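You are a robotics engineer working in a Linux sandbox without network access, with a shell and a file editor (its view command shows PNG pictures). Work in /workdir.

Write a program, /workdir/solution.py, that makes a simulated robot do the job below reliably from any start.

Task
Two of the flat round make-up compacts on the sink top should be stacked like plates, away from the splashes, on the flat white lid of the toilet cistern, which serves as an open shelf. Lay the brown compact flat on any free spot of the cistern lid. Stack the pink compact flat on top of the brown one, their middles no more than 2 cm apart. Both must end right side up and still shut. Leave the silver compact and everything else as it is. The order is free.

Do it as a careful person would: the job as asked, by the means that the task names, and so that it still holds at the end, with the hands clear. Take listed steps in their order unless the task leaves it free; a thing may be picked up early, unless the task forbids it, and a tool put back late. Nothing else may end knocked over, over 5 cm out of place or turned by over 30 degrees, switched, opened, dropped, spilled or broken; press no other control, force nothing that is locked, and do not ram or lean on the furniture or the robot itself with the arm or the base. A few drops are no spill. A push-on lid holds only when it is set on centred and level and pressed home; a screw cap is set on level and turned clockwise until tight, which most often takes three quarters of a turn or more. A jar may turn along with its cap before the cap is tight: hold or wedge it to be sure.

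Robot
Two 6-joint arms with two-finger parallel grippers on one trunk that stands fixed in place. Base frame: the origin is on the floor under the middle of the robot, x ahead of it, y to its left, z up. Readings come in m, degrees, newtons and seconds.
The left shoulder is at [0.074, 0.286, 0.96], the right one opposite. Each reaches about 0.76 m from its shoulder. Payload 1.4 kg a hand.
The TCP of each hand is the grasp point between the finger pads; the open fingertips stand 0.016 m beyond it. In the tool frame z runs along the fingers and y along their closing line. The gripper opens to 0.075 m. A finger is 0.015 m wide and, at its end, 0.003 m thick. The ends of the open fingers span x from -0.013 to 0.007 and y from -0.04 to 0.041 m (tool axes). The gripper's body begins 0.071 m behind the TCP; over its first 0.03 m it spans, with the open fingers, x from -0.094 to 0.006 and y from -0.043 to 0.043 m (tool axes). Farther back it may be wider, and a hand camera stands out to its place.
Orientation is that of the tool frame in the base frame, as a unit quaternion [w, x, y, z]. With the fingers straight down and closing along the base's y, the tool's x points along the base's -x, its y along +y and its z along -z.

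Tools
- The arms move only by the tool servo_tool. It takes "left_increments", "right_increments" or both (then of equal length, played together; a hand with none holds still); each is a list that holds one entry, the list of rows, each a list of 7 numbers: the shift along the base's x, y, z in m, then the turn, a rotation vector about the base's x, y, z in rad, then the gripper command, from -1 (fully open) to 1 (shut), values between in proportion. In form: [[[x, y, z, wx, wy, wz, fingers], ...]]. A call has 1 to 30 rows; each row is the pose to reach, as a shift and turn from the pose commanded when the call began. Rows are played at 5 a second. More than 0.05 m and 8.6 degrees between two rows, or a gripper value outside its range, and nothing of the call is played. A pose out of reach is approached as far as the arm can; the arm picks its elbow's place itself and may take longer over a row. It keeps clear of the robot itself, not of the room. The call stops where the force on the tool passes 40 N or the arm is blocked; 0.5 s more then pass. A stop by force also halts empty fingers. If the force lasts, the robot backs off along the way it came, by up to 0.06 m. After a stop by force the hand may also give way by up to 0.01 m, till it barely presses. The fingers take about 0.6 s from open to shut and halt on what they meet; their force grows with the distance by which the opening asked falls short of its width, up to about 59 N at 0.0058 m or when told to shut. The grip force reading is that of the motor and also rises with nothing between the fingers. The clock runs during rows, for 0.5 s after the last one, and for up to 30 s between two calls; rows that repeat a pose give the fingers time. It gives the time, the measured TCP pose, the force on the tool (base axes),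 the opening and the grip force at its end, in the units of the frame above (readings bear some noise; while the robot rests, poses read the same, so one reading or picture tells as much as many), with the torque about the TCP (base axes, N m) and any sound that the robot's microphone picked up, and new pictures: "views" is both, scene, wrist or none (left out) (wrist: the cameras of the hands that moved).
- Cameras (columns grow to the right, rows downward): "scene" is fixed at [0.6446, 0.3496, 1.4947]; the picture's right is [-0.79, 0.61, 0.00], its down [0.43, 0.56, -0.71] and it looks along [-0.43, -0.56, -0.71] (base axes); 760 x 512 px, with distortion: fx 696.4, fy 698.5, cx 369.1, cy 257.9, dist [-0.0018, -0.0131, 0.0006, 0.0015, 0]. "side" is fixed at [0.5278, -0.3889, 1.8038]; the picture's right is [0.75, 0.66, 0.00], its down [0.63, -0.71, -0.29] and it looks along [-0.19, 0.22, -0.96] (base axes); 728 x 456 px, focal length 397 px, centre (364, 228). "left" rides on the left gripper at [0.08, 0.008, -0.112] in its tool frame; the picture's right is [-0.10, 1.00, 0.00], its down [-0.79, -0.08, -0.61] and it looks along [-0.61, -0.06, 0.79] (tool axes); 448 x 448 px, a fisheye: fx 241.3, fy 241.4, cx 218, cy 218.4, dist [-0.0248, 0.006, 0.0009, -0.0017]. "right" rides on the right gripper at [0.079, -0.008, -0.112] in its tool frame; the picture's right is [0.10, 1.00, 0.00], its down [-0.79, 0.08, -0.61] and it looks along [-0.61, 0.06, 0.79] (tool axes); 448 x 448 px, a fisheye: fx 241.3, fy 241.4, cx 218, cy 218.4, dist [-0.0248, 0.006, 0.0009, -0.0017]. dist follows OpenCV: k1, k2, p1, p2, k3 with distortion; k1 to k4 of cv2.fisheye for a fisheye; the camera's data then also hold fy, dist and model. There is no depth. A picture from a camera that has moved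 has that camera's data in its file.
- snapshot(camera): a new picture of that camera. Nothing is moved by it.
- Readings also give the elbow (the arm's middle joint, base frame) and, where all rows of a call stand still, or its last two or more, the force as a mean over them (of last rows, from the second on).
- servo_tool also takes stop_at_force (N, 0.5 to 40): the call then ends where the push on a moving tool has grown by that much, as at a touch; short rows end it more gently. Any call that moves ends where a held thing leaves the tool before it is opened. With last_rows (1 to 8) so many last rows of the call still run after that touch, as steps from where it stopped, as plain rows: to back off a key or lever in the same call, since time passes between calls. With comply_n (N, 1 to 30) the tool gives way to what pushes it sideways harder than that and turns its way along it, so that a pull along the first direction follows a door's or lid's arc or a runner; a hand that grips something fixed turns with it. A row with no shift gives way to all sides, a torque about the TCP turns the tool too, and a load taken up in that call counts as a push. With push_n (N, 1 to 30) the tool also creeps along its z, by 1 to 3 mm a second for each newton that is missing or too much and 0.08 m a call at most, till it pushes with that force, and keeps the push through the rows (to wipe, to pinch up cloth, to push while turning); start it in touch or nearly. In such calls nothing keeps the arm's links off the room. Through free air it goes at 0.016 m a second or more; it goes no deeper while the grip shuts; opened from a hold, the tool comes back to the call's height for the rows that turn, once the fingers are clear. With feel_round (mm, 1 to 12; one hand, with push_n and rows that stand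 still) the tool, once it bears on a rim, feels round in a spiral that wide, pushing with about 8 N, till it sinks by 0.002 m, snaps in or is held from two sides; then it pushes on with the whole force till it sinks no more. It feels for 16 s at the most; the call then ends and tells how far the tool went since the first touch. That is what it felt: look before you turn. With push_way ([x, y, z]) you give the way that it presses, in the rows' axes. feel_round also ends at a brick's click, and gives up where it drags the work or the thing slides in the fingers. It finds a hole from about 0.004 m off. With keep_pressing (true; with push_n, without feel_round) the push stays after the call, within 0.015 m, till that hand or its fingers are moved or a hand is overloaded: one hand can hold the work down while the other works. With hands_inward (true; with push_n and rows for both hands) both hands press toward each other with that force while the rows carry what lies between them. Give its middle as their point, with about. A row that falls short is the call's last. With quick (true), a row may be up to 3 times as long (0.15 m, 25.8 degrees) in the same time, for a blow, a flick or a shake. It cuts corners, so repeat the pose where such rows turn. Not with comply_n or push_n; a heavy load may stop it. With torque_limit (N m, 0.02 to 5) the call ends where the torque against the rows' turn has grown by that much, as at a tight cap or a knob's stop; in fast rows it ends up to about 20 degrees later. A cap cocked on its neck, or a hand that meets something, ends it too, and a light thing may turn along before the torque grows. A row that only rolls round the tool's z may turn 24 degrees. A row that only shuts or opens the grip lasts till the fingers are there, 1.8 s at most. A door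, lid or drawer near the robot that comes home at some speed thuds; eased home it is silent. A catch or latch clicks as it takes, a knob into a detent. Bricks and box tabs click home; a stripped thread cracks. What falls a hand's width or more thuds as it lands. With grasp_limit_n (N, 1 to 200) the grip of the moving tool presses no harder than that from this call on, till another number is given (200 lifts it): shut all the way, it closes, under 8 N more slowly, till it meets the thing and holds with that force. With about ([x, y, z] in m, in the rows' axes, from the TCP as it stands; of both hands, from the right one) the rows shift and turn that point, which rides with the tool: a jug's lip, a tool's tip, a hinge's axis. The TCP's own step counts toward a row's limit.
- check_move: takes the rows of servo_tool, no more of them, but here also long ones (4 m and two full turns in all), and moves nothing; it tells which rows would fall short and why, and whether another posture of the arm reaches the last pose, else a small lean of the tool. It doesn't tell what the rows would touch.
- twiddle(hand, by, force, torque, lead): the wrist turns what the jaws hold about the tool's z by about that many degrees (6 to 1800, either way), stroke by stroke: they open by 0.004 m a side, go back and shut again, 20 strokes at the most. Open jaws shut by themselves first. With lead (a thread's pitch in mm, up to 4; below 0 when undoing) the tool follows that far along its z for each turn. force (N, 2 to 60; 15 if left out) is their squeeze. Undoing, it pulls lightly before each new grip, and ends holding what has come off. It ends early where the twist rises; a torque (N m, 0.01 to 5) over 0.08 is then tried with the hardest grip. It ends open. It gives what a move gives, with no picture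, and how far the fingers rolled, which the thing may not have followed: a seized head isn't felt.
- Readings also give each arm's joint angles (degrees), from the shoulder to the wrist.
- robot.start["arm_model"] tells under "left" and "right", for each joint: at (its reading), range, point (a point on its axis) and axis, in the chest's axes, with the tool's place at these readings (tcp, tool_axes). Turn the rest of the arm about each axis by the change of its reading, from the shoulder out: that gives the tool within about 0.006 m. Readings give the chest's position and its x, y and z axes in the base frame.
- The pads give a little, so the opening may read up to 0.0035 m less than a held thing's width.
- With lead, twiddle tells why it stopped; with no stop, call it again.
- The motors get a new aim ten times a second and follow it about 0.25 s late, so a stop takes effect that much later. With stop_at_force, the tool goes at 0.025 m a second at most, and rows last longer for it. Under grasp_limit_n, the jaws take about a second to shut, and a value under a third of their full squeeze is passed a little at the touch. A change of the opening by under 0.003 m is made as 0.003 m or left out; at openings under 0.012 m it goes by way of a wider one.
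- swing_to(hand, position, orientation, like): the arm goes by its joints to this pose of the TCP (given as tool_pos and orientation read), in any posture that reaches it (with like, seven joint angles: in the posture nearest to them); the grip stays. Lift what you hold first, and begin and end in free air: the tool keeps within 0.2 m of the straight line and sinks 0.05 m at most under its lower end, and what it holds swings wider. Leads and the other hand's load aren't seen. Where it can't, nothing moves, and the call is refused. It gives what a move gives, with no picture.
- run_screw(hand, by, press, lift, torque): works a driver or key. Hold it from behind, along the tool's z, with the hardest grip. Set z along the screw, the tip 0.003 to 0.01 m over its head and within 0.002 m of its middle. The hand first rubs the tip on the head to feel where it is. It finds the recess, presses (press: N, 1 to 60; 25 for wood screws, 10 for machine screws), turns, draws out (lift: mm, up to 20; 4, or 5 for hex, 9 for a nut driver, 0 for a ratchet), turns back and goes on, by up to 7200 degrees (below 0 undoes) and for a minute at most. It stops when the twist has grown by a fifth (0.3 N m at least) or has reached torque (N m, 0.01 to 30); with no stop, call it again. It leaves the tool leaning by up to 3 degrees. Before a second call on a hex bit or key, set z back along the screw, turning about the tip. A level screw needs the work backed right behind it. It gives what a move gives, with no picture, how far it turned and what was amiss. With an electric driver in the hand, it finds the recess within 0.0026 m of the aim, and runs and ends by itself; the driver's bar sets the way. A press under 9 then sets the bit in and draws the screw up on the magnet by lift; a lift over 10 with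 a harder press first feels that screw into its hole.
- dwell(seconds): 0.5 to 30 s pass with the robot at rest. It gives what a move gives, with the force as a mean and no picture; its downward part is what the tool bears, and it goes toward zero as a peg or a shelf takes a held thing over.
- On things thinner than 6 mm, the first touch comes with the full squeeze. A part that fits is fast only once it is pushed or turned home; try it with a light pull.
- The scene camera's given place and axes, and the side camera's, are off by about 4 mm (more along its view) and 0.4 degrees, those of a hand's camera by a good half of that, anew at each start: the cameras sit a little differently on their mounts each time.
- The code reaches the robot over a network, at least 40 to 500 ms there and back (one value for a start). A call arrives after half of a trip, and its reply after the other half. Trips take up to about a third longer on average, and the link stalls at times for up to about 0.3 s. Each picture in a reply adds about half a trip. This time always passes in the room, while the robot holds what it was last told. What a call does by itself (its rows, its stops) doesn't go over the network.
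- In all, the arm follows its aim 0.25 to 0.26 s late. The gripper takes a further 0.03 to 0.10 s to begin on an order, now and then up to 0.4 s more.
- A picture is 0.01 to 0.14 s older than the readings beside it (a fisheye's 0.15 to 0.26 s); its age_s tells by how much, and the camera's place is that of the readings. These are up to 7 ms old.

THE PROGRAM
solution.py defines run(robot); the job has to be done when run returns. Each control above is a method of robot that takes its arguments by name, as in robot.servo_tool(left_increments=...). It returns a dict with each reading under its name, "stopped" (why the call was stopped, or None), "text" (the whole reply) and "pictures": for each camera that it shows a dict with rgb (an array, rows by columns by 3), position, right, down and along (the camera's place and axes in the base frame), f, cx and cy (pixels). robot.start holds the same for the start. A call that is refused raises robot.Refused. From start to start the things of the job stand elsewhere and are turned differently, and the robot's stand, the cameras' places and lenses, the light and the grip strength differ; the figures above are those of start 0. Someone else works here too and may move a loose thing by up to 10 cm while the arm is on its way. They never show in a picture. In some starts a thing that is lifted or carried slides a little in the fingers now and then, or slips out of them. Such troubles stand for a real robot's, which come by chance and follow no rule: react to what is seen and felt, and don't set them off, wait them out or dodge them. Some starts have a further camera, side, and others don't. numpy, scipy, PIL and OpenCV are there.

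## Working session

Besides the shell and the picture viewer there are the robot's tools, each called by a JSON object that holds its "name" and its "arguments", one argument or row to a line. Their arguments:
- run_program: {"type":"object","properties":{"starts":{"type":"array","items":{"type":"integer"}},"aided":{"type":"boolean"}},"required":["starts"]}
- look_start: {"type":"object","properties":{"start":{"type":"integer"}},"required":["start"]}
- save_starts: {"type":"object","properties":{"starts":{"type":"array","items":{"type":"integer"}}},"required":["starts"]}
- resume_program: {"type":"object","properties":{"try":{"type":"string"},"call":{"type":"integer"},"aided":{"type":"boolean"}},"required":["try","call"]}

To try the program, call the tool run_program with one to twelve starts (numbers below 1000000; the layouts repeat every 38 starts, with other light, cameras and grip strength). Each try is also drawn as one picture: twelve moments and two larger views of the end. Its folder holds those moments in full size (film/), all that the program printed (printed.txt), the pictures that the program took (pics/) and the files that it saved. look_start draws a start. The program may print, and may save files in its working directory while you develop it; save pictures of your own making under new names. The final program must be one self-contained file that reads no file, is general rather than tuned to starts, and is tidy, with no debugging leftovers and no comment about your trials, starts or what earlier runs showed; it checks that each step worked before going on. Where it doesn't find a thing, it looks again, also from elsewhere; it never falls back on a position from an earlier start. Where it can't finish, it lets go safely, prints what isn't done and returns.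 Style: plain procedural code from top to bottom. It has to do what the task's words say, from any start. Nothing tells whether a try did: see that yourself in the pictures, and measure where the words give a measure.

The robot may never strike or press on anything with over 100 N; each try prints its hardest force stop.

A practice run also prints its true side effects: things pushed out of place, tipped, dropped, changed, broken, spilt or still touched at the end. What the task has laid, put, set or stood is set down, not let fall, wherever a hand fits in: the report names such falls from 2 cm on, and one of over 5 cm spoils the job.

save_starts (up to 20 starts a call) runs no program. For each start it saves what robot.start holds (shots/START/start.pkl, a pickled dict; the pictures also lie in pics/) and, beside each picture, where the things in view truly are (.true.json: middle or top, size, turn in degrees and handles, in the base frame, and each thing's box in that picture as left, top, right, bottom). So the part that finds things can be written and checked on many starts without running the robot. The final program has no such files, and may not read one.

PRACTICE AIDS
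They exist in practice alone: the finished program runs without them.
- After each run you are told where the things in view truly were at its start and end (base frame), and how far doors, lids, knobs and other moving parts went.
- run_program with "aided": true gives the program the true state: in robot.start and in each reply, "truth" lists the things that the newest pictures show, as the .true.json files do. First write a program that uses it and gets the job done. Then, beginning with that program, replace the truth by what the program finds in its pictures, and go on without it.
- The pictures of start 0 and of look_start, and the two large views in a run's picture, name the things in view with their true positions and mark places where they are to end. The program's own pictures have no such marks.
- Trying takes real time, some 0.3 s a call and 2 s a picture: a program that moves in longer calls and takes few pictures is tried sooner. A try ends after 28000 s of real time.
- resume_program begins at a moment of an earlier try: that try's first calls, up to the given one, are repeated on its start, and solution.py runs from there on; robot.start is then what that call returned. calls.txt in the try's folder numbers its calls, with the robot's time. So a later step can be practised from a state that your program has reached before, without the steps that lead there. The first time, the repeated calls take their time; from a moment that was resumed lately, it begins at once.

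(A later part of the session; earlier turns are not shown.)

```bash
cd /workdir && sed -n 318,535p solution.py
```

```text
    starts, ends, turns = [], [], []
    for side in (-1, 1):
        inner, outer = finger_edges(side, reading[hand + "_width"])
        for edge, turn in ((inner[:4], -side), (outer[:6], side)):
            starts += list(edge[:-1])
            ends += list(edge[1:])
            turns += [turn] * (len(edge) - 1)
    starts, ends = tcp + np.array(starts) @ axes.T, tcp + np.array(ends) @ axes.T
    points = np.concatenate([starts + share * (ends - starts) for share in (0.2, 0.4, 0.6, 0.8)])
    ways = unit(project(cam, ends) - project(cam, starts))[:, ::-1] * [1, -1] * np.array(turns)[:, None]
    ways = np.tile(ways, (4, 1))
    guess = np.zeros(3)

    def shown(g):
        return project(cam, points - axes @ g * 0.001)

    for window in (10, 6, 3, 2):
        steps = np.arange(-window - 1, window + 1.1, 0.25)
        lines = sample(grey, shown(guess)[:, None] + steps[:, None] * ways[:, None])
        rise = np.maximum(lines[:, 8:] - lines[:, :-8], 0) * (lines[:, :-8] < 150)
        near = (np.abs(np.arange(rise.shape[1]) - rise.argmax(1)[:, None]) <= 3) * rise ** 2 + 1e-9
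        misses = -(near * steps[4:-4]).sum(1) / near.sum(1)
        weight = np.clip((rise.max(1) - 4) / 12, 0, 1)
        slopes = np.stack([((shown(guess + e) - shown(guess)) * ways).sum(1) for e in np.eye(3)], 1)
        guess = robust_step(guess, misses, slopes, weight, np.full(3, 0.25), window / 3)
    return guess * 0.001


# Seeing the cistern lid

def top_view(cam, height):
    """The picture laid flat on a level plane, as logarithms; a fourth layer tells where the fingers don't hide it."""
    pixels = project(cam, grid((0.0, -1.0), (1.0, 0.2), CELL, [height])).reshape(round(1.0 / CELL), -1, 2)
    picture = cv2.GaussianBlur(cam["rgb"].astype(np.float32), (0, 0), 1.0)
    logs = cv2.GaussianBlur(np.log(sample(picture, pixels) + 8.0), (0, 0), 0.6)
    shown = 1 - sample(cam["fingers"], pixels) if "fingers" in cam else np.ones(logs.shape[:2], np.float32)
    return np.dstack([logs, cv2.erode(shown, np.ones((3, 3)))])


def at(view, places):
    """Values of a top view at places (..., 2)."""
    return sample(view, (places - [0.0, -1.0])[..., ::-1] / CELL)


def evenness(view, patches):
    """For each patch of places (n, m, 2), the share that shows one colour, and that colour."""
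    inside = at(view, patches)
    shown = inside[..., 3]
    colour = (inside[..., :3] * shown[..., None]).sum(1, keepdims=True) / (shown.sum(1)[:, None, None] + 1e-6)
    even = np.clip(2 - np.abs(inside[..., :3] - colour).max(2) / 0.12, 0, 1) * (colour.min(2) > 4.3)
    return (even * shown).sum(1) / np.maximum(shown.sum(1), 0.67 * shown.shape[1]), colour


def cistern_scores(view, ends, yaw):
    """For each place (n, 2), how well the cistern lid would fit the top view with the middle of its left end there."""
    turn, half = plan_axes(yaw), CISTERN_WIDTH / 2
    even, colour = evenness(view, ends[:, None] + grid((-0.06, -0.25), (0.09, -0.02), 0.028, [0])[:, :2] @ turn)
    score = even ** 3
    for first, last, out, gap, floor in (((half, -0.05), (half, -0.28), (1, 0), 0.008, 0.1),
                                         ((-0.07, 0.0), (0.07, 0.0), (0, 1), 0.008, 0.1),
                                         ((-half, -0.04), (-half, -0.2), (-1, 0), 0.016, 0.5)):
        line = np.linspace(first, last, 12)
        deep, inner, outer = (at(view, ends[:, None] + (line + s * np.array(out)) @ turn) for s in (-0.025, -gap, gap))
        step = (inner - outer)[..., :3]
        edge = np.clip(np.maximum(step.mean(2), 0.4 * np.abs(step).max(2)) / 0.2, 0, 1)
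        edge *= np.clip(2 - np.abs(deep[..., :3] - colour).max(2) / 0.2, 0, 1)
        shown = deep[..., 3] * outer[..., 3]
        score *= floor + (1 - floor) * (edge * shown).sum(1) / np.maximum(shown.sum(1), 7)
    return score


def find_cistern(cams):
    """The cistern lid (the middle of its left end, its axes and a free spot on it), or None."""
    ends, yaws = grid((0.2, -0.4), (0.7, 0.1), 0.01, [0])[:, :2], np.radians(np.arange(-16, 17, 4))
    views, total = [top_view(cam, CISTERN_Z - 0.01) for cam in cams], 0
    for cam, view in zip(cams, views):
        scores = np.stack([cistern_scores(view, ends, yaw).reshape(50, 50) for yaw in yaws], -1).astype(np.float32)
        total = total + ((scores + 2 * cv2.dilate(scores, np.ones((5, 5)))) / 3 if "fingers" in cam else scores)
    cell, k = np.unravel_index(total.argmax(), (len(ends), len(yaws)))
    end, turn = ends[cell], plan_axes(yaws[k])
    spots = end + np.array([(0.0, -depth) for depth in (0.115, 0.15, 0.185, 0.22)]) @ turn
    disc = np.concatenate([radius * compass(16) for radius in (0.015, 0.035, 0.055)])
    free = np.max([evenness(view, spots[:, None] + disc)[0] for view in views], 0) > 0.93
    if total.max() < 0.45 or not free.any():
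        return None
    return {"end": end, "axes": turn, "spot": np.append(spots[free.argmax()], CISTERN_Z)}


# Moving the arms

def flat_way(yaw):
    return np.array([np.cos(yaw), np.sin(yaw), 0.0])


def hand_axes(yaw, tilt, up=UP):
    """Tool axes with a level closing line and the fingers leaning out from straight down toward the heading yaw."""
    across = unit(np.cross(up, flat_way(yaw)))
    along = np.sin(tilt) * np.cross(across, up) - np.cos(tilt) * up
    return np.stack([np.cross(across, along), across, along], 1)


def heading(axes):
    return np.arctan2(-axes[0, 1], axes[1, 1])


def stretch(hand, tcp, axes):
    """The distance from shoulder to wrist for this pose; a straight arm has 0.516."""
    wrist = tcp + axes @ [-0.0434, 0.0, -0.1666] - SHOULDER[hand]
    out = unit(wrist * [1, 1, 0])
    link = unit(out * (axes[:, 2] @ out) + UP * axes[2, 2])
    return np.linalg.norm(wrist - 0.074 * link - 0.02 * out)


def play(bot, hand, rows, **options):
    rows = [[float(v) for v in row] + [bot["grip"][hand]] for row in rows]
    bot["now"] = bot["robot"].servo_tool(**{hand + "_increments": [rows]}, **options)
    if bot["now"]["stopped"]:
        raise RuntimeError(f"the {hand} arm stopped: {bot['now']['stopped']}")


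def move(bot, hand, tcp, axes=None, step=0.03):
    """Goes straight from the measured pose to this one and comes to rest."""
    here, now_axes = pose(bot["now"], hand)
    turn = np.zeros(3) if axes is None else Rotation.from_matrix(axes @ now_axes.T).as_rotvec()
    change = np.concatenate([tcp - here, turn])
    count = int(np.clip(np.ceil(max(np.linalg.norm(tcp - here) / step, np.linalg.norm(turn) / 0.1)), 1, 28))
    play(bot, hand, [change * min(k / count, 1) for k in range(1, count + 3)])


def settle(bot, hand, tcp, axes, tolerance, step):
    """Moves, then takes up what the joints' friction has left over."""
    for _ in range(3):
        move(bot, hand, tcp, axes, step)
        if np.linalg.norm(pose(bot["now"], hand)[0] - tcp) < tolerance:
            break


def rise(bot, hand, height):
    tcp = pose(bot["now"], hand)[0]
    if tcp[2] < height - 0.01:
        move(bot, hand, np.append(tcp[:2], height), step=0.02)


def rest(bot, hand):
    """Takes the empty hand up and out of the way."""
    rise(bot, hand, TRAVEL_Z)
    move(bot, hand, REST[hand], hand_axes(0.0, 0.0), 0.04)


def set_fingers(bot, hand, grip):
    bot["grip"][hand] = grip
    play(bot, hand, np.zeros((7, 6)), grasp_limit_n=SQUEEZE)


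def holds(bot, hand):
    return bot["grip"][hand] == SHUT and bot["now"][hand + "_width"] > 0.055


# Looking for the compacts

def picture(bot, hand):
    """A picture from the hand at rest."""
    play(bot, hand, np.zeros((1, 6)), views="wrist")
    return hand_view(bot["now"], hand, bot["mount"][hand])


def cameras(bot):
    """The fixed cameras and the right hand's, from the newest reading."""
    fixed = [cam for name, cam in bot["now"]["pictures"].items() if name not in SHOULDER]
    return fixed + [hand_view(bot["now"], "right", bot["mount"]["right"])]


def search(bot, finder, name):
    """Gives finder new pictures, from one lookout after another, till it returns something."""
    for place, yaw in LOOKOUTS:
        rise(bot, "right", TRAVEL_Z)
        move(bot, "right", np.array(place), hand_axes(np.radians(yaw), np.radians(10)), 0.04)
        play(bot, "right", np.zeros((1, 6)), views="both")
        found = finder(cameras(bot))
        if found:
            return found
    bot["vain searches"] += 1
    raise RuntimeError(f"{name} wasn't found")


def cistern_place(bot, point):
    """How far a point lies behind the cistern lid's middle line, and how far to the left of its left end."""
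    return bot["cistern"]["axes"] @ (point[:2] - bot["cistern"]["end"])


def on_cistern(bot, point):
    """Whether a point is over the bare part of the cistern lid, short of the cans that stand on it."""
    across, along = cistern_place(bot, point)
    return abs(across) < 0.09 and -0.28 < along < -0.02


def lies_flat(bot, fit):
    """Whether this can be a compact that lies on the sink top or on the bare part of the cistern lid."""
    if fit is None or fit["normal"][2] < np.cos(np.radians(18)):
        return False
    if on_cistern(bot, fit["foot"]):
        return abs(fit["foot"][2] - CISTERN_Z) < 0.05
    return abs(fit["foot"][2] - COUNTER_Z) < 0.045 and cistern_place(bot, fit["foot"])[1] > -0.02


def survey(bot, cams, colour):
    """The compact of this colour, anywhere on the sink top or the cistern lid, or None."""
    end, fits = bot["cistern"]["end"], []
    regions = [((0.25, -0.2), (0.85, 0.3), COUNTER_Z), (end - [0.12, 0.28], end + [0.12, 0.0], CISTERN_Z)]
    for cam in cams:
        offsets, firmness = (np.arange(-0.03, 0.04, 0.012), RIDING) if "fingers" in cam else (np.zeros(1), FIXED)
        for low, high, height in regions:
            places = candidates(cam, colour, grid(low, high, 0.006, height + offsets), 3)
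            found = [fit_compact(cam, colour, place, UP, firmness) for place in places]
            fits.append(best_fit(cam, colour, UP, [fit for fit in found if lies_flat(bot, fit)]))
    best = max(filter(None, fits), key=lambda fit: fit["quality"], default=None)
    return best if best and best["quality"] > 0.75 else None
```

```bash
cd /workdir && ls; ls -dt tries/* 2>/dev/null | head -12
```

```text
__pycache__
dev
pics
runs
shots
solution.py
start0
```

```bash
cd /workdir && for d in $(ls -dt runs/* | head -10 | tac); do echo "== $d: $(ls $d | tr '\n' ' ')"; cat $d/printed.txt; done
```

```text
== runs/016_start204: calls.txt film film.png pics printed.txt solution.py 
Trouble: the right arm stopped: stopped in row 6 (right hand): the held thing left the tool; the commanded pose is now the measured one.
Trouble: the brown compact wasn't found.
Trouble: the brown compact wasn't found.
Not done: the brown compact isn't seen laid on the cistern lid, and the pink one isn't stacked on it.
== runs/016_start202: calls.txt film film.png pics printed.txt solution.py 
Done: the brown compact lies on the cistern lid with the pink one on top.
== runs/016_start201: calls.txt film film.png pics printed.txt solution.py 
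Done: the brown compact lies on the cistern lid with the pink one on top.
== runs/016_start207: calls.txt film film.png pics printed.txt solution.py 
Done: the brown compact lies on the cistern lid with the pink one on top.
== runs/016_start205: calls.txt film film.png pics printed.txt solution.py 
Done: the brown compact lies on the cistern lid with the pink one on top.
== runs/016_start206: calls.txt film film.png pics printed.txt solution.py 
Done: the brown compact lies on the cistern lid with the pink one on top.
== runs/016_start200: calls.txt film film.png pics printed.txt solution.py 
Done: the brown compact lies on the cistern lid with the pink one on top.
== runs/016_start203: calls.txt film film.png pics printed.txt solution.py 
Trouble: the right arm stopped: stopped in row 5 (right hand): the held thing left the tool; the commanded pose is now the measured one.
Done: the brown compact lies on the cistern lid with the pink one on top.
== runs/016_start208: calls.txt film film.png pics printed.txt solution.py 
Trouble: the right arm stopped: stopped in row 13 (right hand): the held thing left the tool; the commanded pose is now the measured one.
Trouble: the right arm stopped: stopped in row 8 (right hand): the held thing left the tool; the commanded pose is now the measured one.
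Done: the brown compact lies on the cistern lid with the pink one on top.
== runs/016_start209: calls.txt film film.png pics printed.txt solution.py 
Trouble: the brown compact doesn't show lying in front of the hand.
Done: the brown compact lies on the cistern lid with the pink one on top.
```

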